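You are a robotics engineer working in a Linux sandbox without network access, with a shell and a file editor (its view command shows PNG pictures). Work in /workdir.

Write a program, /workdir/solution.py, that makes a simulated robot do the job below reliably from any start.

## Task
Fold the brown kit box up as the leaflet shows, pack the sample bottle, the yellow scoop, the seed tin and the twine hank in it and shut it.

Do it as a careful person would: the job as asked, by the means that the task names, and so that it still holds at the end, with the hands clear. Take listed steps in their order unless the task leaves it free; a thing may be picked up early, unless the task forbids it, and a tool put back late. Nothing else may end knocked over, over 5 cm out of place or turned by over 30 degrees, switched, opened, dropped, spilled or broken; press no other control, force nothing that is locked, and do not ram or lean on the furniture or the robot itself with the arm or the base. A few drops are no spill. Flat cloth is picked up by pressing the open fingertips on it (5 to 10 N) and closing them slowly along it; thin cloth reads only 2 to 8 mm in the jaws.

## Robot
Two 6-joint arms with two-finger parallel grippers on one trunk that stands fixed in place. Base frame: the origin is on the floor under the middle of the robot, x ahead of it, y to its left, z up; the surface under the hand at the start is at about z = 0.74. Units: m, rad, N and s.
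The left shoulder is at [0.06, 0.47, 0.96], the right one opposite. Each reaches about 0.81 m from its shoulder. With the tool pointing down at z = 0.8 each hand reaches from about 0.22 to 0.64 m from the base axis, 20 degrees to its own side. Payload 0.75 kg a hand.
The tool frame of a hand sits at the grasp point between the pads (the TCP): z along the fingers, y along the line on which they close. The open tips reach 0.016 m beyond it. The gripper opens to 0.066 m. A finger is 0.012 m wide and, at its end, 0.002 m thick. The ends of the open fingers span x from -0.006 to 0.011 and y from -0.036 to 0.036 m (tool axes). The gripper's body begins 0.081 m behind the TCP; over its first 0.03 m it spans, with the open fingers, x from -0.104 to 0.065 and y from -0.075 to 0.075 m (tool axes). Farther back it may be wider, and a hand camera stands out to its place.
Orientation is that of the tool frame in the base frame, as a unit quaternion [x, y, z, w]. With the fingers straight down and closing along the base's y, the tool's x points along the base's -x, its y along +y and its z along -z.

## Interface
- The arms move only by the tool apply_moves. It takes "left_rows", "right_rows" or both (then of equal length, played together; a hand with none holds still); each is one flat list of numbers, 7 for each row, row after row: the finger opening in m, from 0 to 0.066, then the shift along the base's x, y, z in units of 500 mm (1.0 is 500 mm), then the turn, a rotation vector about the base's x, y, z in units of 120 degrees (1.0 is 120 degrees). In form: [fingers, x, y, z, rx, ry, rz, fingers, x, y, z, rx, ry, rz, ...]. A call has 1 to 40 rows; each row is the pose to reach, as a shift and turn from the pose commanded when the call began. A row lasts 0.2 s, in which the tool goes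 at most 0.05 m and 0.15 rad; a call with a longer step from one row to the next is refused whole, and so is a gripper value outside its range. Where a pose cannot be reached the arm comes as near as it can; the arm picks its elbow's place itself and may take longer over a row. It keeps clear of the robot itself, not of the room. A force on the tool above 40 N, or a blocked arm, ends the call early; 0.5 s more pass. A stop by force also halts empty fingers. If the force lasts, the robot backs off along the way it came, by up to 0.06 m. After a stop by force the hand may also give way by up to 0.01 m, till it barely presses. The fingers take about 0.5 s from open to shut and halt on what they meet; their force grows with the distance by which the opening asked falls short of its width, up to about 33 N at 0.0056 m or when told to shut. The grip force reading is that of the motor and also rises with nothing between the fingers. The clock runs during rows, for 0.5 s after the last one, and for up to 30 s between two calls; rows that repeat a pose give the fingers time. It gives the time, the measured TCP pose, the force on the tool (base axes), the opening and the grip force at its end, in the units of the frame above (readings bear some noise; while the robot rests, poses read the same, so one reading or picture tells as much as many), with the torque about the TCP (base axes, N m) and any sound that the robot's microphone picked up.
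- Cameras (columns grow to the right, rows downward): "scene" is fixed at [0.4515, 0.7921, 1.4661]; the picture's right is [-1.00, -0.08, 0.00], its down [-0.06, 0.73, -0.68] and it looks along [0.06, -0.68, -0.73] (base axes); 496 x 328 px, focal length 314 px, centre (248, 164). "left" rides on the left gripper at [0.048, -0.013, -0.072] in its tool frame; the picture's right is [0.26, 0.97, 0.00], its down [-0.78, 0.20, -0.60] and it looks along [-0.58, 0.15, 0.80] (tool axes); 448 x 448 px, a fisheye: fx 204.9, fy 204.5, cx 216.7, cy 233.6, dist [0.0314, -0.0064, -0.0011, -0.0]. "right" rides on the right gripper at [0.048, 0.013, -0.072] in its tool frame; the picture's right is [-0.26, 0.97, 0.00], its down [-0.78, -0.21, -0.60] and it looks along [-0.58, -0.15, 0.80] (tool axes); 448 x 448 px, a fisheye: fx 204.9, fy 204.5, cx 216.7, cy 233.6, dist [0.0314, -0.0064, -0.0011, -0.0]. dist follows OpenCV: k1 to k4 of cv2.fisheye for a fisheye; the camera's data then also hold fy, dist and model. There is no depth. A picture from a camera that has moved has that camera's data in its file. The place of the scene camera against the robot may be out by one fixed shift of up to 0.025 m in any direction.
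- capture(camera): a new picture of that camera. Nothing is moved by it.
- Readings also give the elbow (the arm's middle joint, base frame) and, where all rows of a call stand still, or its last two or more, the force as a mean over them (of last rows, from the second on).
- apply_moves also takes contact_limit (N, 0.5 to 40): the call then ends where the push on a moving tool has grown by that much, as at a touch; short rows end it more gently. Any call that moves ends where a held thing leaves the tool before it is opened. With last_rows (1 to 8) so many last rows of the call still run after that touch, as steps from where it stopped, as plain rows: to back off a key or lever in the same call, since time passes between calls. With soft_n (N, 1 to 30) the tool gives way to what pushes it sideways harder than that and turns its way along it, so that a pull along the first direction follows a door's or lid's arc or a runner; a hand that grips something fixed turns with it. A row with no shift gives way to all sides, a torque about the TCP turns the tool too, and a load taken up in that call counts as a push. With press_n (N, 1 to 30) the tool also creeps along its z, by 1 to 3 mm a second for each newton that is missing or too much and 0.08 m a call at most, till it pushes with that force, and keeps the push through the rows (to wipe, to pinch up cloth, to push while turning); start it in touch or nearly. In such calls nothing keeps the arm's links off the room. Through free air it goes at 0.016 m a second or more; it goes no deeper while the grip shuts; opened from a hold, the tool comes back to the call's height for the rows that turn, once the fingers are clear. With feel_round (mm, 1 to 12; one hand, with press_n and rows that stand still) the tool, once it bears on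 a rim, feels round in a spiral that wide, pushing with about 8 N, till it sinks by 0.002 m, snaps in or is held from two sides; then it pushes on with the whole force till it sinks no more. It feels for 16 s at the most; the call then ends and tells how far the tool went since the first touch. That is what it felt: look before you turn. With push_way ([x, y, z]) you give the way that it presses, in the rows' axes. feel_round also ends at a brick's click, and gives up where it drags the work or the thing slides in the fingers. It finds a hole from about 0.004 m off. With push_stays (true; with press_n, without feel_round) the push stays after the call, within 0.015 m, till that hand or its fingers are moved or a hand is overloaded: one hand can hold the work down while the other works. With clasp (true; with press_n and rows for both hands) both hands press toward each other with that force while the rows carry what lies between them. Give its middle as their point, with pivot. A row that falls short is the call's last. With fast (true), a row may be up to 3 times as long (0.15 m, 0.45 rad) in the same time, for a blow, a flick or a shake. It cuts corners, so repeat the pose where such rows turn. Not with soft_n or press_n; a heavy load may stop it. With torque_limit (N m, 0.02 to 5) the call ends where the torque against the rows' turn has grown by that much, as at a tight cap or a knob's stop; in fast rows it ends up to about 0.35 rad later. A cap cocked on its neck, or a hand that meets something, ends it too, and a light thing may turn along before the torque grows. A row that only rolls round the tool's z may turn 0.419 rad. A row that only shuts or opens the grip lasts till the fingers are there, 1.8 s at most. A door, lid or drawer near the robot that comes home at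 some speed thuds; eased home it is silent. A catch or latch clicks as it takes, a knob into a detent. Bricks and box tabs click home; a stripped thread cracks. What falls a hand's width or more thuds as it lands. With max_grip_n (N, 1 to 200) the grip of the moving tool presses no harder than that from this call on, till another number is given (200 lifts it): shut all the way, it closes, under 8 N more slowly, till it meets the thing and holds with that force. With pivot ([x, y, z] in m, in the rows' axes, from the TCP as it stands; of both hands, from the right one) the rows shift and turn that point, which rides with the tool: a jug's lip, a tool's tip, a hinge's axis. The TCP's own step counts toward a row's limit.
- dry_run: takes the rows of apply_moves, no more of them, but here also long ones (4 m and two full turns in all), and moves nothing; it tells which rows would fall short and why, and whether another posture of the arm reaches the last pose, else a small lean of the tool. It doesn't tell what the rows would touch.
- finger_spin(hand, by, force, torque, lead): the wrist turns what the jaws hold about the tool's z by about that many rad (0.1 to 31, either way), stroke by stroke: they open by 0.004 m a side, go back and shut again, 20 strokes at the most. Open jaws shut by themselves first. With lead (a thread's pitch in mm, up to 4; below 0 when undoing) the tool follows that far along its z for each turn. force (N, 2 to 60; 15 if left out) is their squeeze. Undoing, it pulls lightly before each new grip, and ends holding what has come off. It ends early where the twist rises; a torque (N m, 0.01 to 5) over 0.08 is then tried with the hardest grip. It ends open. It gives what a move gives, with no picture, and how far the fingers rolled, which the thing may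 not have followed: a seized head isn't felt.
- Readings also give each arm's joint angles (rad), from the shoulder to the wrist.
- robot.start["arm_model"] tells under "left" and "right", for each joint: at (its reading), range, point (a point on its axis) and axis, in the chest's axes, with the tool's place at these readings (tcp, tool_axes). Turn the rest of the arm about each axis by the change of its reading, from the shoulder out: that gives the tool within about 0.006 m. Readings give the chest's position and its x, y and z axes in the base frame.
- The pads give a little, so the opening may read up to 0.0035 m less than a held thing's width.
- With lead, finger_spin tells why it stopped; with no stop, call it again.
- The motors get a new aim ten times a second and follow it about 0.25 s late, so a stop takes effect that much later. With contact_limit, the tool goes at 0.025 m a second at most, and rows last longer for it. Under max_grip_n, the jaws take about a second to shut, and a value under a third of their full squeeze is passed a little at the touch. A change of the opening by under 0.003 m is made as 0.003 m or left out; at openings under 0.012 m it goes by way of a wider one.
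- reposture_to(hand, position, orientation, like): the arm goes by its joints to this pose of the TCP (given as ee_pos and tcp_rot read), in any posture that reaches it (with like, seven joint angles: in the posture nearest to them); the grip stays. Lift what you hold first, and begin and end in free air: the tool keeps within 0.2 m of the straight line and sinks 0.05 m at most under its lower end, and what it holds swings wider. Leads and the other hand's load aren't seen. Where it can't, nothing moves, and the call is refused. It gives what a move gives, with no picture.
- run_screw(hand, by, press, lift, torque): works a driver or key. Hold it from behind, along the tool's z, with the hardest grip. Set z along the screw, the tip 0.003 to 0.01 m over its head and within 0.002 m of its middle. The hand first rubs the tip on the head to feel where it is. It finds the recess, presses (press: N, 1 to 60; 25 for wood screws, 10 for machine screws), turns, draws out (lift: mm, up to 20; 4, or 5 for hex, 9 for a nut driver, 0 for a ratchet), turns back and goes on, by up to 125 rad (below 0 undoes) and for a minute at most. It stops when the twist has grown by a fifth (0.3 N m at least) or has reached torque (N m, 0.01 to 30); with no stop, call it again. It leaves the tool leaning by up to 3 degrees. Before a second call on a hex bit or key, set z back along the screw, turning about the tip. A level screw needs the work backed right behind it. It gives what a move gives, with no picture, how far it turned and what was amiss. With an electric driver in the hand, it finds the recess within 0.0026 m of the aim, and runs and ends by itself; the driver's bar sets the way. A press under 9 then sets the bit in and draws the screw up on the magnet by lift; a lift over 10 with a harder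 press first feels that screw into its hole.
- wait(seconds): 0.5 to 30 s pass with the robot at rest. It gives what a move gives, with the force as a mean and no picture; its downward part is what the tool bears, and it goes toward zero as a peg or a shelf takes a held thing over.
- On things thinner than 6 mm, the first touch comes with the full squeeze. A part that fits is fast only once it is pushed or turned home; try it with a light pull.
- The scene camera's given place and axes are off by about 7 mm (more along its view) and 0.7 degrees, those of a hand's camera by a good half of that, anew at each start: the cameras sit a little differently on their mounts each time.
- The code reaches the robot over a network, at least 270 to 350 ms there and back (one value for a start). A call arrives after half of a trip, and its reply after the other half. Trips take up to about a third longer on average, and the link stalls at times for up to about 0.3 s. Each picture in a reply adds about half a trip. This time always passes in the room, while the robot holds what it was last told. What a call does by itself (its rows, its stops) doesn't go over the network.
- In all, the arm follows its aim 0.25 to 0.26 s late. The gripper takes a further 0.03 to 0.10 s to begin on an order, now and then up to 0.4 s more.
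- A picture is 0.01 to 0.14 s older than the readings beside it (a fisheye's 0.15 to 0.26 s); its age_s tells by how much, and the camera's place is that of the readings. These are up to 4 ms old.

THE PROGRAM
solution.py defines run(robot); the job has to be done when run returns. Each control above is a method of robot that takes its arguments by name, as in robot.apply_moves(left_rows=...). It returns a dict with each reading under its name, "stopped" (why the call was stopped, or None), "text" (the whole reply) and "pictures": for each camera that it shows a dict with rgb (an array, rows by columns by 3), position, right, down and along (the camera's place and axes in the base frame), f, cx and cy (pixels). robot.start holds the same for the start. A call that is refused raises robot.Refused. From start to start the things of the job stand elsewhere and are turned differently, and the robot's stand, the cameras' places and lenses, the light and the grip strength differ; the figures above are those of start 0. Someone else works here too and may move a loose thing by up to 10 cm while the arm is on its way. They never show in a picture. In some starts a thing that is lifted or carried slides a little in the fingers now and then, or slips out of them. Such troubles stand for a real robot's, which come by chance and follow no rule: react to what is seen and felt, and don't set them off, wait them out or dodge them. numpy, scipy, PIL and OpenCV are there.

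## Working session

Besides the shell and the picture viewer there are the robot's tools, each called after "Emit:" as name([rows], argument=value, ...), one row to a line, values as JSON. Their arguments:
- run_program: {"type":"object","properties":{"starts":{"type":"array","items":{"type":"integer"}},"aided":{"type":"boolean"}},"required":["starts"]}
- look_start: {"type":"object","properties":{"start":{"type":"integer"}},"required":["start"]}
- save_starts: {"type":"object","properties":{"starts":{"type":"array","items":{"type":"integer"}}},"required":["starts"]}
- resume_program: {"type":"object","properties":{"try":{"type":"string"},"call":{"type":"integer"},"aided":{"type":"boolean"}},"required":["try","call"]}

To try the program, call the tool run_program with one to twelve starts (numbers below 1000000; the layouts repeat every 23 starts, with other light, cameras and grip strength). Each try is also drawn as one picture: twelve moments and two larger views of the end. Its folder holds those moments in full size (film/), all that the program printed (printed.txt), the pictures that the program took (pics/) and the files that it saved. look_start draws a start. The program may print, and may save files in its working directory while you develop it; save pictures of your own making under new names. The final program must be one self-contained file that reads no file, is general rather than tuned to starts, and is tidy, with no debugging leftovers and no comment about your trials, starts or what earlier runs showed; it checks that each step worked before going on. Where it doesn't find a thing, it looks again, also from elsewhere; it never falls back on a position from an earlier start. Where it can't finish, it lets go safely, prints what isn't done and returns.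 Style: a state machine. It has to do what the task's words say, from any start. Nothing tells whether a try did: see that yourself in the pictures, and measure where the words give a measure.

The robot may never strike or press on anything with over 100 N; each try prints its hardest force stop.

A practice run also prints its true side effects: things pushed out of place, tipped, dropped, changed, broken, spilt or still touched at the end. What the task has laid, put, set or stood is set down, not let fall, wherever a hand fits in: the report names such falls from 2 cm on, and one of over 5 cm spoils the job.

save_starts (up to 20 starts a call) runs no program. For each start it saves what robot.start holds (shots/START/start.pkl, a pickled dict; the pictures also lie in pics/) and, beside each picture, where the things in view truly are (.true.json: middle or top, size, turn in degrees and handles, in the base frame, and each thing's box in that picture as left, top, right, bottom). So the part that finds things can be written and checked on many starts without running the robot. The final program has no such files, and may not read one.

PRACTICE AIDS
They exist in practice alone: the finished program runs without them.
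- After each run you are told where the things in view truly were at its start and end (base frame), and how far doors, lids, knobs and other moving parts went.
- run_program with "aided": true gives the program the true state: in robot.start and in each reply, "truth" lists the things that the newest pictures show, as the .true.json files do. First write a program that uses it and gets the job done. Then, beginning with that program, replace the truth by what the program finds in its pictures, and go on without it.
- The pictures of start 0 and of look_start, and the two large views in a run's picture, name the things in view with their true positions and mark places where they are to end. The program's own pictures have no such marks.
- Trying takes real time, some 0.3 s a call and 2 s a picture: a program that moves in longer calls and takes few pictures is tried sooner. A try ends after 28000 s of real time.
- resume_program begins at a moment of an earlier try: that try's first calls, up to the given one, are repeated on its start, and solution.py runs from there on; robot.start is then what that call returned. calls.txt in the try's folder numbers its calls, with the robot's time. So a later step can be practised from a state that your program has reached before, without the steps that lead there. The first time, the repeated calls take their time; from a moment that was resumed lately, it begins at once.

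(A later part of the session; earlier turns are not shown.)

```bash
cd /workdir && sed -n 290,520p src/d_fold.py; cat src/g_job.py
```

```text
        def follow(rows, downs, bear):
            grips = stepped([row.gap - 1.5 for row in rows[::-1]], 99)[::-1]
            hand.go(*(self.aim(row.tilt, row.gap, grip=grip, down=down, inward=(0.25 + 0.06 * bear) * down, bear=bear)
                      for row, grip, down in zip(rows, grips, np.linspace(*downs, len(rows)))), HOLD)
            self.rows += rows

        rows = [self.row(a, min(self.tilt + (a - first + 3) * 0.9, pressed(131).tilt)) for a in np.linspace(first - 3, 131, 12)]
        with suppress(Stopped):
            for part in (rows[:6], rows[6:]):
                follow(part, (14, 14), INNER)
                self.anchor(part[-1].gap)
            follow([pressed(a) for a in np.linspace(133, 146, 5)], (16, 24), 0)
            if lever > 39:
                follow([pressed(a) for a in np.linspace(148, peak, 7)], (25, hardest), 0.8)
        self.lower()
        for ear in ('front ear', 'back ear'):
            self.box.doubt(self.name.replace('side', ear), -55, 3)
        self.leave()

    def curl(self):
        """Creases the narrow wall top rather than the inner wall that hangs on it. The outer finger scoops the inner
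        wall up as far as it has been bent before; then the hand rolls with the jaws still, which draws on the edge."""
        hand, cut, gap = self.hand, self.cut, PP['gap']

        def beyond(z):
            cut.follow(self.box)
            return cut.aim((self.outline(self.angle)[-1, 0] + 5, z), -20, gap, OUTER)

        self.cell.approach(hand, lambda: beyond(55))
        self.depth = PP['depth']
        edge = np.array([gap - self.depth, 40])
        hand.go(beyond(55), beyond(6), cut.aim(edge - heading(70) * 36, -20, gap, OUTER, inward=5, down=2, rows=7),
                self.aim(0, gap, inward=5, down=4, rows=4), self.aim(0, gap, inward=5, down=15, rows=2), HOLD)
        self.cell.look(hand)
        cut.follow(self.box)
        self.depth = -cut.tips(hand)[0][0]
        if not 12 < self.depth < 38:
            raise Trouble('the fingertip missed the front wall')
        self.anchor(gap)
        self.rows = [self.row(PP['end'], 50)]
        gap = self.rows[0].gap
        tilts = np.linspace(0, 50, 15)
        hand.go(*(self.aim(tilt, gap, grip=gap - 1.5, down=16, inward=5) for tilt in (0, 0, *tilts)), HOLD)
        self.anchor(gap)
        hand.go(*(self.aim(tilt, gap, grip=gap - 1.5, down=10, inward=2.5) for tilt in tilts[::-2]),
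                self.aim(0, min(OPEN, self.depth + 40), down=6, rows=6), self.aim(0, OPEN, 8, rows=2))
        self.box.doubts['inner'] = [{'top': top, 'inner': inner} for top in np.arange(14, 62, 3.5) for inner in (2, 18)]
        self.box.loosen([0, 1, 5], [4, 4, 2])
        self.leave()


def turn_ear(cell, name):
    """Takes an ear of an upright side by its faces and turns it well past square, so that it stays square."""
    hand, box = cell.left, cell.box
    sx, sy = np.sign(PANELS[name].hinge)
    first, side = box[name], box[PANELS[name].parent]

    def aim(angle, facing, grip, up=0, rows=1):
        along = np.array([-sx * sin(angle), sy * cos(angle), 0])
        lean = 38 / math.tan(math.radians(np.interp(angle, [min(first, 69), 70], [side, 89])))
        point = box.world(np.array([sx * (101.5 + lean), sy * 63.3, 29 + up]) + along * 35)
        return aim_at(point, tool_axes(facing * box.direction(along), -UP), grip=grip, rows=rows)

    def farthest(facing):
        angles = np.arange(first, 164, 4)
        margins = [hand.margin([aim(a, facing, 0) for a in np.linspace(first, end, 5)]) for end in angles]
        return max([-99] + [a for a, margin in zip(angles, margins) if margin > 0.05])

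    facing = max((1, -1), key=farthest)
    end = min(163, farthest(facing) + 2)
    if end < first + 20:
        raise Trouble('the ear is out of the wrist\'s reach')
    hand.travel(aim(first, facing, 26, 35), cell.headroom())
    cell.look(hand)
    first, rest = box[name], kept(end) + 3.5
    hand.go(aim(first, facing, 26, 35), aim(first, facing, 26), aim(first, facing, 0, rows=2), Aim(rows=3), speed=16, grip_n=12)
    if not 0.8 < hand.gap < 7:
        raise Trouble('the ear is not in the jaws')
    box.doubt(name, first, rest + 20)
    there, back = (np.linspace(a, b, int(abs(b - a) / 8) + 2) for a, b in ((first, end), (end, rest)))
    hand.go(*(aim(a, facing, 0) for a in there), HOLD, turn=0.14)
    hand.go(*(aim(a, facing, 0) for a in back), aim(rest, facing, 20, rows=3), aim(rest, facing, 20, 35), HOLD,
            turn=0.14, grip_n=FULL_GRIP)
    cell.look(hand)


def wall_point(front, top, inner, s):
    """A point on the inner wall's outer face, s from its crease, in the front wall's section."""
    whole = front + top + inner
    return [0, 1.5] + heading(front) * 43 + heading(front + top) * 7 + heading(whole) * s + heading(whole - 90) * 1.5


ROLLED = {'front': 89, 'top': 80, 'inner': 98}
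LOCKED = {'front': 90, 'top': 85, 'inner': 94, **dict.fromkeys(SIDES + FRONT_EARS, 89.5)}


class RollOver:
    """Stands the front wall up with the outer fingertip, sweeps the inner wall over the ears with the other, and
    brings its tabs home."""

    def __init__(self, cell):
        self.cell, self.hand, self.box = cell, cell.left, cell.box
        self.cut = cell.section((0, -66.5), (0, -1), lambda cut: [
            cut.aim(point, tilt, gap, OUTER) for point, tilt, gap in (((50, 95), 0, 66), ((3, 38), -65, 50), ((2, 5), 3, 10))])
        self.inward, self.down = 7, 2.5

    def aim(self, point, tilt, gap, bear=OUTER, more_in=0, more_down=0, **how):
        return self.cut.aim(point, tilt, gap, OUTER, inward=self.inward + more_in, down=self.down + more_down, bear=bear, **how)

    def trim(self, point, tilt, gap, bear=OUTER):
        """Corrects the pushes by how the wall stands and by the fingertip's height."""
        tip = self.cut.tips(self.hand)[1]
        self.inward += np.clip(0.45 * (87 - bearing(tip - [1.5, 1.5])), -3, 3)
        self.down += np.clip(0.6 * (tip[1] - point[1]), -4, 4)
        self.hand.go(self.aim(point, tilt, gap, bear))

    def sweep(self):
        hand, box, cut, aim = self.hand, self.box, self.cut, self.aim

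        def outside(z):
            cut.follow(box)
            reach = [wall_point(box['front'], box['top'], box['inner'], s)[0] for s in (0, 40)]
            return cut.aim((max(43 * cos(box['front']) + 2, *reach) + 8, z), 0, OPEN, OUTER)

        self.cell.approach(hand, lambda: outside(100))
        low = 43 * sin(box['front']) - 7
        hand.go(outside(100), outside(low))
        touch = cut.aim((low / math.tan(math.radians(box['front'])) + 3, low), 0, OPEN, OUTER, inward=1)
        hand.go(touch, aim((3, 37), 0, OPEN, rows=8), HOLD, speed=8)
        self.trim((3, 37), 0, OPEN)
        hand.go(aim((3, 38), -65, OPEN), HOLD)
        self.trim((3, 38), -65, OPEN)
        hand.go(aim((3, 38), -65, 38, rows=3))
        self.inward, self.down = self.inward - 1, self.down + 4
        hand.go(aim((3, 37), -35, 38, more_down=-2), aim((2.2, 36), -16, 39, 0), HOLD, speed=8)
        self.trim((2.2, 36), -16, 39, 0)
        self.inward, self.down = self.inward - 2, self.down + 2
        hand.go(aim((2.2, 32), -6, 35, -0.4), aim((2.2, 26), 0, 29, -0.6, rows=3), HOLD, speed=8)
        self.trim((2.2, 26), 0, 29, -0.6)

    def squeeze_home(self):
        """The tabs stand on the base short of their slots. A squeeze at the inner wall's foot pushes them along, while
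        the hand rolls so that it also drags that wall upward."""
        hand, aim, point, clicks = self.hand, self.aim, (4.5, 10), self.cell.clicks
        self.inward -= 1
        hand.go(aim(point, 8, 30, -0.6, rows=4), HOLD, speed=8)
        self.down += np.clip(0.6 * (self.cut.tips(hand)[1][1] - point[1]), -4, 4)
        hand.go(aim(point, 8, 27, -0.6, -2, grip=22, rows=2), aim(point, 8, 25, -0.6, -3, grip=0, rows=2),
                aim((1.5, 10), -2, 12, -0.6, -6, -4, grip=0, rows=5), HOLD, grip_n=FULL_GRIP)
        for _ in range(3):
            gap = hand.gap
            if self.cell.clicks > clicks:
                break
            if gap < 13:
                return hand.go(aim((3, 10), 6, gap, -0.6, -2, grip=0, rows=4), HOLD)
            hand.go(aim((1.5, 10), -2, gap, -0.6, -3, -3, grip=gap - 2, rows=2), aim(point, 7, gap, -0.6, -3, grip=gap - 2, rows=3),
                    aim(point, 7, gap, -0.6, -4, grip=0, rows=2), aim((1.5, 10), -2, 10, -0.6, -7, -4, grip=0, rows=4), HOLD)

    def seat(self):
        """The tabs hang over their slots: one fingertip holds the inner wall while the other presses on the ridge."""
        hand, cut, clicks = self.hand, self.cut, self.cell.clicks
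        u, z = cut.tips(hand)[0]

        def aim(way, swing, rise, lean, gap=OPEN, outward=8, down=1, back=0, up=0, rows=1):
            level = cos(swing) * cut.out + sin(swing) * way * cut.along
            normal = sin(swing) * cut.out - cos(swing) * way * cut.along
            jaws, square = cos(rise) * level + sin(rise) * UP, sin(rise) * level - cos(rise) * UP
            x = cos(lean) * normal - sin(lean) * square
            low = cut.origin + (u - back) * cut.out + (z + up) * UP - 5.1 * way * cut.along
            high, R = low + gap * jaws - 5.1 * x, tool_axes(-way * x, cos(lean) * square + sin(lean) * normal)
            p, hold, press = high - jaws * gap / 2 - R @ TIPS, (outward + down / 6) * cut.out, -down * (UP + cut.out / 6)
            return Aim(p, R, gap, rows, np.r_[hold + press, cross(low - p, hold) + cross(high - p, press)])

        over, on = (math.degrees(math.asin((height - z) / OPEN)) for height in (58, 49))
        swing = [(0, 0, 0), (0, 20, 0), (10, over - 3, 2), (30, over, 7), (50, over, 12), (66, over, 16), (76, over, 19)]
        way = max((1, -1), key=lambda way: hand.margin([aim(way, *angles) for angles in swing + [(84, 30, 19)]]))
        hand.go(aim(way, 0, 0, 0, 9, rows=2), aim(way, 0, 0, 0, rows=8), HOLD)
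        hand.go(*(aim(way, *angles) for angles in swing[1:]), HOLD)
        turn = 76 + np.clip((cut.tips(hand)[1][0] + 3.5) / 0.9, -12, 12)
        hand.go(aim(way, turn, over, 19), HOLD)
        try:
            for down in (8, 20, 30):
                if self.cell.clicks == clicks:
                    hand.go(aim(way, turn, on, 19, down=down, up=-down / 12, rows=3), HOLD)
        except Stopped:
            pass
        hand.go(aim(way, turn, on + 2, 19, outward=2, down=0, rows=4), aim(way, turn, over, 19, OPEN, 0, 0, 25, rows=3),
                aim(way, turn, 20, 0, OPEN, 0, 0, 25, 60), HOLD)

    def roll(self):
        hand, box, clicks = self.hand, self.box, self.cell.clicks
        try:
            self.sweep()
            self.squeeze_home()
            if hand.gap < 40:
                p, R = hand.pose()
                hand.go(Aim(p, R, 30, 4), Aim(p + UP * 20, R, 50, 3))
        finally:
            box.doubt('inner', 45, 130)
            sprung = [dict(choice, front=a) for choice in box.doubts['inner'][::3] for a in (38, 46, 54, 62)]
            box.doubts = {'front': [ROLLED] + sprung * (self.cell.clicks == clicks)}
            box.loosen([0, 1, 5], [5, 5, 2])
        hand.travel(self.cut.aim((-15, 110), 0, OPEN, MIDDLE), self.cell.headroom())
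        self.cell.look(hand)


def press_ridge(cell):
    """Presses on the rolled front wall till its tabs click."""
    hand, box, clicks = cell.left, cell.box, cell.clicks
    cut = cell.section((0, -63), (1, 0), lambda cut: [cut.aim((0, 46), 0, OPEN, MIDDLE)])

    def on(z, **how):
        cut.follow(box)
        return cut.aim((0, z), 0, OPEN, MIDDLE, **how)

    cell.approach(hand, lambda: on(85))
    hand.go(on(60), on(47, down=4), speed=10)
    try:
        for down in (12, 20, 27):
            if cell.clicks == clicks:
                hand.go(on(46, down=down, rows=2), HOLD)
    except Stopped:
        pass
    hand.go(on(48, rows=3), on(90), HOLD)
    cell.look(hand)


# ------------------------------------------------------------------------------------------------ the job
class Job:
    """A state machine. Each state looks whether its step is done; if so it names the next state, else it works at the
    step once more and names itself. After trouble the hands are freed, the box is found again and the state goes on."""
    PATIENCE = 22

    def __init__(self, robot):
        self.cell = Cell(robot)
        self.box, self.packer = self.cell.box, Packer(self.cell)
        self.visits, self.tries = Counter(), Counter()
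        self.clicks_before_roll = 0

    def lacking(self, names, limits):
        """Those of these creases that are not bent far enough; less is asked of one that has been worked more often."""
        return [name for name in names if self.box[name] < limits[min(self.tries[name], len(limits) - 1)]]

    def turn_ears(self, ears):
        """Works on the first ear that is not in yet, and tells whether there was one."""
        out = self.lacking(ears, (79, 79, 79, 70))
        if out:
            self.cell.hold_down(BY_FLAP)
            self.tries[out[0]] += 1
            turn_ear(self.cell, out[0])
        return bool(out)

    def find_things(self):
        """find the blank and the goods board"""
        cell = self.cell
        cell.right.reposture(Aim(np.array([330, -310.0, 970]), DOWNWARD))
        cell.left.reposture(Aim(np.array([400, 260.0, 950]), about_z(-0.4) @ DOWNWARD))
        cell.look(cell.left, search=(170, 180, 14))
        cell.board = find_board(cell)
        return self.raise_sides

    def raise_sides(self):
        """fold both sides up"""
        low = self.lacking(SIDES, (180, 84, 82, 79, 76))
        if not low:
            return self.turn_front_ears
        name = arrange(self.cell, [name for name in low if self.box[name] > 8] or low)
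        if self.box[name] < FOLDS[name].keep:
            Pinch(self.cell, name).fold_up()
        else:
            self.tries[name] += 1
            Pinch(self.cell, name).press_flat(156 + 3 * self.tries[name], 25 + 3 * self.tries[name])
        return self.raise_sides

    def turn_front_ears(self):
        """fold the front ears in"""
        return self.turn_front_ears if self.turn_ears(FRONT_EARS) else self.raise_front

    def raise_front(self):
        """fold the front wall up"""
        if self.box['front'] >= FOLDS['front'].keep:
            return self.roll_over
        self.cell.hold_down(BY_FLAP)
        curled = bend(self.box, 'inner')
        if self.box['front'] > 10 or self.tries['curl'] and curled > 42 - 3 * self.tries['curl']:
            Pinch(self.cell, 'front').fold_up()
        elif curled < FOLDS['inner'].keep:
            Pinch(self.cell, 'inner').fold_up()
        else:
            Pinch(self.cell, 'inner').curl()
            self.tries['curl'] += 1
        return self.raise_front

    def roll_over(self):
        """roll the inner wall over the ears till its tabs click"""
        cell, box = self.cell, self.box
        if box['front'] > 76:
            if cell.clicks > self.clicks_before_roll or self.tries['ridge'] > 2:
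                box.lock(LOCKED)
                return self.turn_back_ears
            self.tries['ridge'] += 1
            press_ridge(cell)
        elif box['front'] < FOLDS['front'].keep - 4:
            return self.raise_front
        else:
            cell.hold_down(BY_FLAP)
            self.clicks_before_roll = cell.clicks
            RollOver(cell).roll()
        return self.roll_over

    def turn_back_ears(self):
        """fold the back ears in"""
        return self.turn_back_ears if self.turn_ears(BACK_EARS) else self.raise_wings

    def raise_wings(self):
        """fold the lid's wings up"""
        self.cell.let_go()
        low = self.lacking(WINGS, (85, 85, 84, 83, 82, 80, 78))
        if not low:
            return self.raise_flap
        name = arrange(self.cell, [name for name in low if self.box[name] > 8] or low)
        self.tries[name] += 1
        Pinch(self.cell, name).fold_up()
        return self.raise_wings

    def raise_flap(self):
        """fold the lid's flap up"""
        if self.box['flap'] >= FOLDS['flap'].keep:
            return self.raise_back
        self.cell.hold_down(BY_RIDGE)
        Pinch(self.cell, 'flap').fold_up()
        return self.raise_flap

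    def raise_back(self):
        """fold the back wall up"""
        if self.box['back'] >= 24:
            self.cell.let_go()
            return self.pack
        self.cell.hold_down(BY_RIDGE)
        raise_back(self.cell)
        return self.raise_back

    def pack(self):
        """pack the goods"""
        if len(self.packer.packed) == len(GOODS) and self.packer.all_in():
            return self.shut_lid
        self.packer.move_one()
        return self.pack

    def shut_lid(self):
        """shut the lid"""
        if slope(self.box) < 3:
            return None
        if slope(self.box) > 45:
            self.cell.hold_down(BY_RIDGE)
        Shutting(self.cell).shut()
        return self.shut_lid

    def recover(self, trouble):
        cell = self.cell
        for _ in range(3):
            try:
                cell.rise(cell.left)
                if isinstance(trouble, Lost) or not cell.pin:
                    cell.park(cell.right)
                return cell.survey()
            except Trouble as again:
                trouble = again

    def run(self):
        state = self.find_things
        while state:
            self.visits[state.__name__] += 1
            if self.visits[state.__name__] > self.PATIENCE:
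                print(f'Not done: could not {state.__doc__}, nor what follows it.')
                break
            try:
                state = state()
            except Trouble as trouble:
                self.recover(trouble)
        for arm in (self.cell.left, self.cell.right):
            try:
                self.cell.park(arm)
            except Trouble:
                print(f'The {arm.name} hand could not be parked.')


def run(robot):
    Job(robot).run()
```

```bash
cd /workdir && cat src/e_lid.py; cat src/z_dev.py
```

```text
# ------------------------------------------------------------------------------------------------ the lid
# Points are given in the section of the back wall's crease.
LID, FLAP = 122.8, 35.0


def lid_point(back, lid, s, off=THICK / 2):
    """A point s from the lid's crease, on its outer face."""
    return [0, 1.5] + 43.2 * heading(back) + s * heading(back + lid) + off * heading(back + lid - 90)


def flap_point(back, lid, flap, s, off=THICK / 2):
    return lid_point(back, lid, LID, 0) + s * heading(back + lid + flap) + off * heading(back + lid + flap - 90)


def slope(box):
    """By how much the lid stands open."""
    return 180 - box['back'] - box['lid']


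def raise_back(cell):
    """Takes the flap by its faces and swings the lid up by it, till the back wall stands against the sides."""
    hand, box = cell.left, cell.box
    first, lid, flap = box['back'], box['lid'], max(box['flap'], 45)

    def hold(cut, back, gap, up=0, rows=1, pull=0):
        cut.follow(box)
        return cut.aim(flap_point(back, lid + 2 * pull, flap, 17 + up, 0), min(back + lid + flap - 90, 36), gap, MIDDLE,
                       inward=pull, rows=rows)

    cut = cell.section((-50, 66.5), (0, 1), lambda cut: [hold(cut, back, 0) for back in np.linspace(first, 88, 5)])
    cell.approach(hand, lambda: hold(cut, first, 28, 45))
    hand.go(hold(cut, first, 28, 45), hold(cut, first, 28), hold(cut, first, 0, rows=2), Aim(rows=3), speed=16, grip_n=15)
    if not 0.8 < hand.gap < 7:
        raise Trouble('the flap is not in the jaws')
    box.doubt('back', first, 55)
    hand.go(*(hold(cut, back, 0, pull=min(back / 3, 3)) for back in np.linspace(first + 5, 88, 9)), HOLD, speed=16)
    hand.go(*(hold(cut, back, 0) for back in np.linspace(80, 38, 4)), hold(cut, 38, 28, rows=2), hold(cut, 38, 28, 45), HOLD,
            speed=16, grip_n=FULL_GRIP)
    cell.look(hand)


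class Shutting:
    """The left hand pushes the lid over and then backs the box up from behind. The right one holds the lid down with
    its upper fingertip while the lower one bends the flap in behind the front wall. The left hand presses it flush."""
    REST = 103  # how far from its crease the left fingertip bears on the lid

    def __init__(self, cell):
        self.cell, self.box, self.left, self.right = cell, cell.box, cell.left, cell.right
        self.cut = cell.section((-45, 66.5), (0, 1), lambda cut: [cut.aim(point, tilt, OPEN, OUTER) for point, tilt in (
            ((130, 120), 0), ((130, 50), 0), ((-20, 140), -6), ((-90, 90), -32), ((-95, 45), -25))])
        self.front = Section((25, 66.5), (0, 1), 1, self.box.centre, self.box.yaw)
        self.way = self.left.easiest((1, -1), lambda way: [self.behind(way, 28, 90), self.behind(way, -20, 30)])
        self.push = 1

    def angles(self):
        return np.array([self.box[name] for name in ('back', 'lid', 'flap')])

    def look(self, arm, expected=None, rocking=False):
        box = self.box
        if expected is not None:
            for name, angle, spread in zip(('back', 'lid', 'flap'), expected, (3, 4, 6)):
                box.assume(6 + NUMBER[name], angle, spread)
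            box.doubts = {'lid': [{'lid': expected[1] + a, 'flap': expected[2] + b}
                                  for a in (-6, -3, 0, 3, 6) for b in (-15, -10, -5, 0, 5, 10, 15)]}
        self.cell.look(arm, rocking=rocking)
        self.cut.follow(box)
        self.front.follow(box)

    def pushing(self, back, lid, clear=0, up=0, rows=1):
        """The left hand's outer finger bears on the lid's far edge, and with its tip on the face once that is past upright."""
        whole = back + lid
        tilt = min(np.interp(whole, [90, 108, 120, 133, 144], [0, -6, -14, -26, -32]), whole + self.box['flap'] - 100)
        point = lid_point(back, lid, self.REST)
        if whole < 90:
            point = lid_point(back, lid, LID + 1.5) + (np.interp(whole, [45, 78], [27, 21]) - up) * heading(tilt - 90)
        else:
            point = point + [0, up]
        force = 0 if clear else 2
        return self.cut.aim(point + clear * heading(tilt), tilt, OPEN, OUTER, rows=rows,
                            inward=force * sin(max(whole, 90)), down=-force * cos(max(whole, 90)))

    def poke(self, point, push=0, down=0, rows=1, tilt=44):
        return self.front.aim(point, tilt, 30, inward=-push, down=down, rows=rows)

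    def behind(self, way, u, z, push=0, rows=1):
        """Both fingertips of the left hand against the back wall."""
        out = self.front.out
        R = tool_axes(way * (out * cos(28) - UP * sin(28)), -out * sin(28) - UP * cos(28))
        return aim_at(self.front.origin + out * u + UP * z, R, TIPS - [5.1 * way, 0, 0], OPEN, rows, -out * push)

    def push_over(self):
        left, right, box = self.left, self.right, self.box

        def ready():
            self.cut.follow(box)
            return self.pushing(*self.angles()[:2], 12, 85)

        self.cell.approach(left, ready)
        back, lid, flap = self.angles()
        lids = np.linspace(lid + 7, max(56, lid + 7), 5)
        left.go(ready(), self.pushing(back, lid, 12), *(self.pushing(a, lid) for a in np.linspace(back, 85, 6)), speed=20)
        left.go(*(self.pushing(88, a) for a in lids), HOLD, speed=16)
        self.front.follow(box)
        pin, self.cell.pin = self.cell.pin._replace(load=np.zeros(6)), None
        right.go(pin, pin._replace(p=pin.p + UP * 4), pin._replace(p=pin.p + UP * 20 - self.front.out * 40),
                 self.poke((-172, 100)), HOLD)
        left.go(self.pushing(88, 65, rows=3), HOLD)
        self.look(right, (90, 62, flap))

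    def take_over(self):
        """The right hand lands on the lid's front edge, and the left one goes round behind."""
        left, (back, lid, flap) = self.left, self.angles()
        touch, lower = flap_point(back, lid, flap, 22), (back, max(lid + 3, 155 - back), flap + 4)
        self.right.go(self.poke((-165, touch[1] + 14), rows=2), self.poke(touch + [-5, 12], rows=2), self.poke(touch, rows=2),
                      self.poke(flap_point(*lower, 22), 1, 2, 3), HOLD, speed=16)
        p, R = left.aim[:2]
        if self.box.local(p)[1] < 60:
            left.go(Aim(p + UP * 30 + self.cut.out * 12, R, rows=3), Aim(p + UP * 30 + self.cut.out * 100, R))
        left.travel(self.behind(self.way, 28, 90), 0)
        self.look(left, lower)
        left.go(self.behind(self.way, 20, 32), self.behind(self.way, 3, 32, rows=3), HOLD)
        self.look(self.right)

    def bearing_point(self):
        """How far from its crease the right hand's lower fingertip bears on the flap."""
        now = self.angles()
        return np.clip((self.front.tips(self.right)[0] - flap_point(*now, 0)) @ heading(now.sum()), 14, 30)

    def squeeze(self, opening, flap, down):
        """Brings the lid to an opening and the flap to an angle: the right hand rises or sinks, the left slides the box."""
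        now, along, out = self.angles(), self.bearing_point(), self.front.out
        goal = np.array([now[0], 180 - now[0] - opening, flap])
        more = 0.04 * (flap - now[2])
        paths = {self.left: [], self.right: []}
        for part in np.linspace(0.2, 1, 5):
            inward, rise = flap_point(*now + (goal - now) * part, along) - flap_point(*now, along)
            back, push = 0.33 * rise, self.push + more * part
            paths[self.left].append(self.behind(self.way, 0, 0, push + 0.5)._replace(
                p=self.left.aim.p + out * (back - inward), R=self.left.aim.R))
            paths[self.right].append(self.poke((0, 0), push, down)._replace(
                p=self.right.aim.p + out * back + UP * rise, R=self.right.aim.R))
        self.push += more
        self.cell.move({arm: path + [HOLD] for arm, path in paths.items()})
        self.box.moved(self.box.centre + complex(*out[:2]) * (back - inward), self.box.yaw, 3)
        self.look(self.right, goal, True)

    def bend_in(self, spare):
        """Bends the flap till its edge will pass the inner wall with so much to spare."""
        for most in (76, 90, 98, *[112] * 5):
            reach = 123 + 43.2 * cos(self.box['back']) - spare
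            needed = math.degrees(math.acos((reach ** 2 - LID ** 2 - FLAP ** 2) / (2 * LID * FLAP)))
            if self.box['flap'] > needed:
                return
            if self.box['flap'] < most - 4:
                self.squeeze(22.5, min(needed + 2, most), 2)
        raise Trouble('the flap does not bend in')

    def sink(self):
        """Lowers the lid till the fingertip meets the ridge, and tells whether the flap has gone in."""
        for down in (3, 5):
            back, _, flap = self.angles()
            self.squeeze(min(np.arange(9, 14, 0.5), key=lambda opening: abs(
                flap_point(back, 180 - back - opening, flap, self.bearing_point())[1] - 48)), flap, down)
            if slope(self.box) < 14.5:
                return True
        return False

    def tuck(self):
        for spare in (2, 4.5, 7):
            self.bend_in(spare)
            if self.sink():
                break
        self.cell.move({self.left: [self.left.aim._replace(load=np.zeros(6), rows=4), HOLD], self.right: [
            self.poke((0, 0), 0, 4, 4)._replace(p=self.right.aim.p - self.front.out * 4, R=self.right.aim.R), HOLD]})
        self.left.go(self.behind(self.way, 28, 40), self.behind(self.way, 28, 100))
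        self.box.loosen([0, 1, 5], [4, 4, 2])
        self.look(self.right, rocking=True)
        if slope(self.box) > 16.5:
            raise Trouble('the flap has not gone in')

    def press(self):
        left, right, first = self.left, self.right, slope(self.box)

        def on(opening, down=0, rows=1):
            return self.cut.aim(lid_point(87, 93 - opening, 100), -25, 2, OUTER, down=down, rows=rows)

        left.travel(on(first + 16), 0)
        left.go(on(first, 2), on(first - 2, 3, 2), HOLD)
        if np.linalg.norm(right.aim.p - self.front.origin) < 200:
            tip = self.front.tips(right)[0]
            right.go(self.poke(tip + [-14, 12], rows=2), self.poke(tip + [-45, 45], tilt=36))
        for down in (4, 7, 10, 13, 16):
            if self.cut.tips(left)[1][1] > 46:
                left.go(on(0, down, 4), HOLD)
        left.go(on(0, rows=3), on(8, rows=3), on(35), Aim(grip=OPEN, rows=8))
        self.box.assume(6 + NUMBER['flap'], 85, 1)
        self.box.doubts = {'lid': [{'back': 87, 'lid': a} for a in range(73, 99, 3)] + SPRUNG}
        self.cell.look(right, left)

    def shut(self):
        try:
            if slope(self.box) > 45:
                self.push_over()
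            if slope(self.box) > 14:
                self.take_over()
                self.tuck()
            self.press()
        except Trouble:
            self.box.doubts = {'lid': [{'back': 88, 'lid': a} for a in range(48, 97, 4)] + SPRUNG}
            raise


SPRUNG = [{'back': back, 'lid': lid} for back in range(10, 80, 6) for lid in range(0, 60, 6)]


# ---- dev shim
import pickle,sys,time,traceback
np.set_printoptions(precision=1,suppress=True,linewidth=200)
_O=open('out.txt','w');_D=open('det.txt','w');LOG=[];TRUE={};SAID={};OPT={}
def det(*a,**k): print(*a,file=_D,flush=True,**k)
def log(*a): det(*a);print(*a,file=_O,flush=True)
TR={'front':'front wall','top':'wall top','inner':'inner wall','back':'back wall','lid':'lid','flap':'lid flap',**{n:n.replace('wing','lid wing') for n in PANELS if ' ' in n}}
def short(k): return ''.join(w[0] for w in k.split()) if ' ' in k else {'front':'F','top':'T','inner':'I','back':'B','lid':'L'}.get(k,k)
def take(r):
    names=[t['name'] for t in r.get('truth') or []]
    for t in r.get('truth') or []: TRUE[t['name'].replace('brown kit box ','')]=t
    if 'brown kit box' not in names and 'brown kit box inside top' in names:
        t=TRUE['inside top'];y=np.radians(t['yaw']);TRUE['brown kit box']=dict(centre=[t['centre'][0]+0.0015*np.sin(y),t['centre'][1]-0.0015*np.cos(y),0],yaw=t['yaw'],tilt=t.get('tilt',0))
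class Tap:
    def __init__(s,r): s.r=r;s.n=0;s.start=r.start;s.Refused=r.Refused;take(r.start)
    def __getattr__(s,k):
        def f(**a):
            if CELL[0].reply['clock']>OPT.get('cap',1700): raise SystemError('time cap')
            s.n+=1;r=getattr(s.r,k)(**a);take(r);s.last=r
            for l in r['text'].split('\n'):
                if not l.startswith(('clock','left','right','chest','stops so')) and k!='capture': (det if 'held thing' in l else log)('  !',l[:90])
            return r
        return f
def who(): return next(f.name for f in traceback.extract_stack()[::-1] if f.name not in('who','go','move','_move','look','glance','_observe','observe','travel','approach','_w'))
_view=Cell.view
def _v(s,arm):
    v=_view(s,arm);v.rec=dict(cam=arm.name,pic=v.lens,last={k:x for k,x in s.reply.items() if k not in('pictures','truth','text')},truth=s.robot.last.get('truth'),tag=who(),mount=s.mounts[arm],n=s.robot.n);LOG.append(v.rec);return v
Cell.view=_v
_obs=Box.observe
def truth(): return {k:TRUE[w]['now'] for k,w in TR.items() if w in TRUE}
def _observe(s,views,search,rocking=False):
    rec=views[0].rec;rec.update(tag=who(),x0=s.x.copy(),P0=s.P.copy(),doubts=dict(s.doubts),search=search,rocking=rocking,count=len(views),seen={a.name:p for a,p in s.seen_from.items()});t0=time.process_time();msg=''
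    try: _obs(s,views,search,rocking)
    except Lost: msg='LOST';raise
    finally:
        rec['x']=s.x.copy();now=truth();b=TRUE.get('brown kit box');e=''
        if b:
            d=s.centre-complex(*b['centre'][:2])*1000;e=f"d{d.real:.0f},{d.imag:.0f},{wrap(s.yaw-b['yaw']):.0f} t{b['tilt']}"
        else: now={k:s[k] for k in TR}
        ch=[f'{short(k)}={a:.0f}'+(f'({s[k]-a:+.0f})' if abs(s[k]-a)>3.5 else '') for k,a in now.items() if abs(a-SAID.get(k,0))>2.5 or abs(s[k]-a)>6];SAID.update(now)
        det(f" #{len(LOG)-1} {rec['tag']} {msg} {s.centre.real:.0f},{s.centre.imag:.0f},{wrap(s.yaw):.0f} {e}",*ch,f'{time.process_time()-t0:.1f}s')
Box.observe=_observe
_mv=Rig.move
def _move(s,paths,**k):
    try: _mv(s,paths,**k)
    finally:
        for a in paths:
            if who() in OPT.get('quiet',()): continue
            tips=[s.box.local(p) for p in a.fingertips()];e=a.pose()[0]-a.aim.p
            det(f"   c{s.robot.n} {who()} {a.name[0]}",*[f'{t[0]:.0f},{t[1]:.0f},{t[2]:.{int(t[2]<5)}f}' for t in tips],f"e{np.linalg.norm(e):.0f} F{np.linalg.norm(a.reading('contact_force')):.0f}/{a.reading('contact_force')[2]:.0f} g{a.gap:.1f}/{a.aim.grip:.0f}/{a.squeeze:.0f}",*([f'{short(k)}={x:.0f}' for k,x in truth().items() if k in('back','lid','flap')]+[OPT['lid']()] if OPT.get('lid') else []),OPT.get('more',str)())
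Rig.move=_move
def wrapped(owner,name):
    f=getattr(owner,name) if owner else globals()[name]
    def _w(*a,**k):
        c=CELL[0];t0=c.reply['clock'];n0=c.robot.n;before=dict(SAID);msg=''
        try: return f(*a,**k)
        except Trouble as t: msg=f'TROUBLE {t}'[:60];raise
        finally:
            what=getattr(a[0],'name','') or ' '.join(x for x in a[1:] if isinstance(x,str))
            if name in('fold_up','press_flat'): r=a[0].cut.origin-c.left.shoulder;what+=f' psi{abs(wrap(bearing(r)-bearing(a[0].cut.out))):.0f} r{np.hypot(*r[:2]):.0f}'
            if name in('squeeze','tuck','press','take_over'): before={k:x for k,x in before.items() if k not in('back','lid','flap')}
            if name=='put': msg+=inbox() if c.box.centre is not None and job_in_box(a) else ''
            if name=='squeeze': what+=f' {a[1]:.0f},{a[2]:.0f} p{a[0].push:.1f}'
            if name=='put': what+=' '+a[2].name[0]+str(tuple(a[3])).replace(' ','')
            if c.robot.n>n0 or msg: (det if name in('squeeze','hold_down','search') and not msg else log)(f"{name} {what} c{n0} t{t0:.0f}+{c.reply['clock']-t0:.0f}",*[f'{short(k)}={x:.0f}'+(f'({c.box[k]-x:+.0f})' if abs(c.box[k]-x)>3.5 else '') for k,x in SAID.items() if abs(x-before.get(k,0))>2.5],msg)
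    setattr(owner,name,_w) if owner else globals().__setitem__(name,_w)
for o,n in ((Pinch,'fold_up'),(Pinch,'press_flat'),(Pinch,'curl'),(None,'turn_ear'),(RollOver,'roll'),(None,'press_ridge'),(Cell,'carry'),(Cell,'drag'),(Cell,'hold_down'),(Cell,'survey'),(Packer,'put'),(Packer,'search'),(None,'raise_back'),(Shutting,'push_over'),(Shutting,'take_over'),(Shutting,'squeeze'),(Shutting,'tuck'),(Shutting,'press')): wrapped(o,n)
_rec=Job.recover
def _recover(s,t): log('RECOVER',str(t)[:50]);_rec(s,t)
Job.recover=_recover
CELL=[]
def good_err(name,place):
    t=TRUE.get(name)
    if not t: return ''
    d=(place.centre-complex(*t['centre'][:2])*1000);return f"d{d.real:.0f},{d.imag:.0f},{wrap(place.yaw-t['yaw']):.0f} z{t['centre'][2]*1000:.0f} t{t.get('tilt')}"
_find=Thing.find
def _w(s,view,eye,near,reach,turn=180):
    l,p=_find(s,view,eye,near,reach,turn);name=next((n for n,g in GOODS.items() if g is s),'goods board')
    view.rec.setdefault('finds',[]).append((name,eye,tuple(near),reach,turn,l,tuple(p)));det(f" #{len(LOG)-1} {who()} {name[-6:]} {l:.2f} {p.centre.real:.0f},{p.centre.imag:.0f},{p.yaw:.0f},{p.floor:.0f} r{reach}",good_err(name,p));return l,p
Thing.find=_w
def inbox():
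    b=TRUE.get('brown kit box');out=[]
    for n in GOODS:
        if n in TRUE and b:
            t=TRUE[n];d=(complex(*t['centre'][:2])-complex(*b['centre'][:2]))*1000/spin(b['yaw']);out.append(f"{n[-4:]}:{d.real:.0f},{d.imag:.0f},{t['centre'][2]*1000-740:.0f},{wrap(2*(t['yaw']-b['yaw']))/2:.0f}")
    return ' '.join(out)
def job_in_box(a): return a[1] in a[0].places and a[0].places[a[1]].floor==TABLE+THICK
def setup(job): pass
def run(robot):
    job=Job(Tap(robot));CELL.append(job.cell)
    try: setup(job);job.run()
    except SystemError as e: log('ABORT',e)
    except Exception: log(traceback.format_exc()[-700:])
    log('end',f"t{job.cell.reply['clock']:.0f}",*[f'{short(k)}={x:.0f}' for k,x in SAID.items() if abs(x)>3],inbox())
    for r in LOG: r['pic']=dict(r['pic'],rgb=cv2.imencode('.jpg',r['pic']['rgb'][...,::-1],[1,95,cv2.IMWRITE_JPEG_SAMPLING_FACTOR,cv2.IMWRITE_JPEG_SAMPLING_FACTOR_444])[1])
    pickle.dump(LOG,open('log.pkl','wb'))
```

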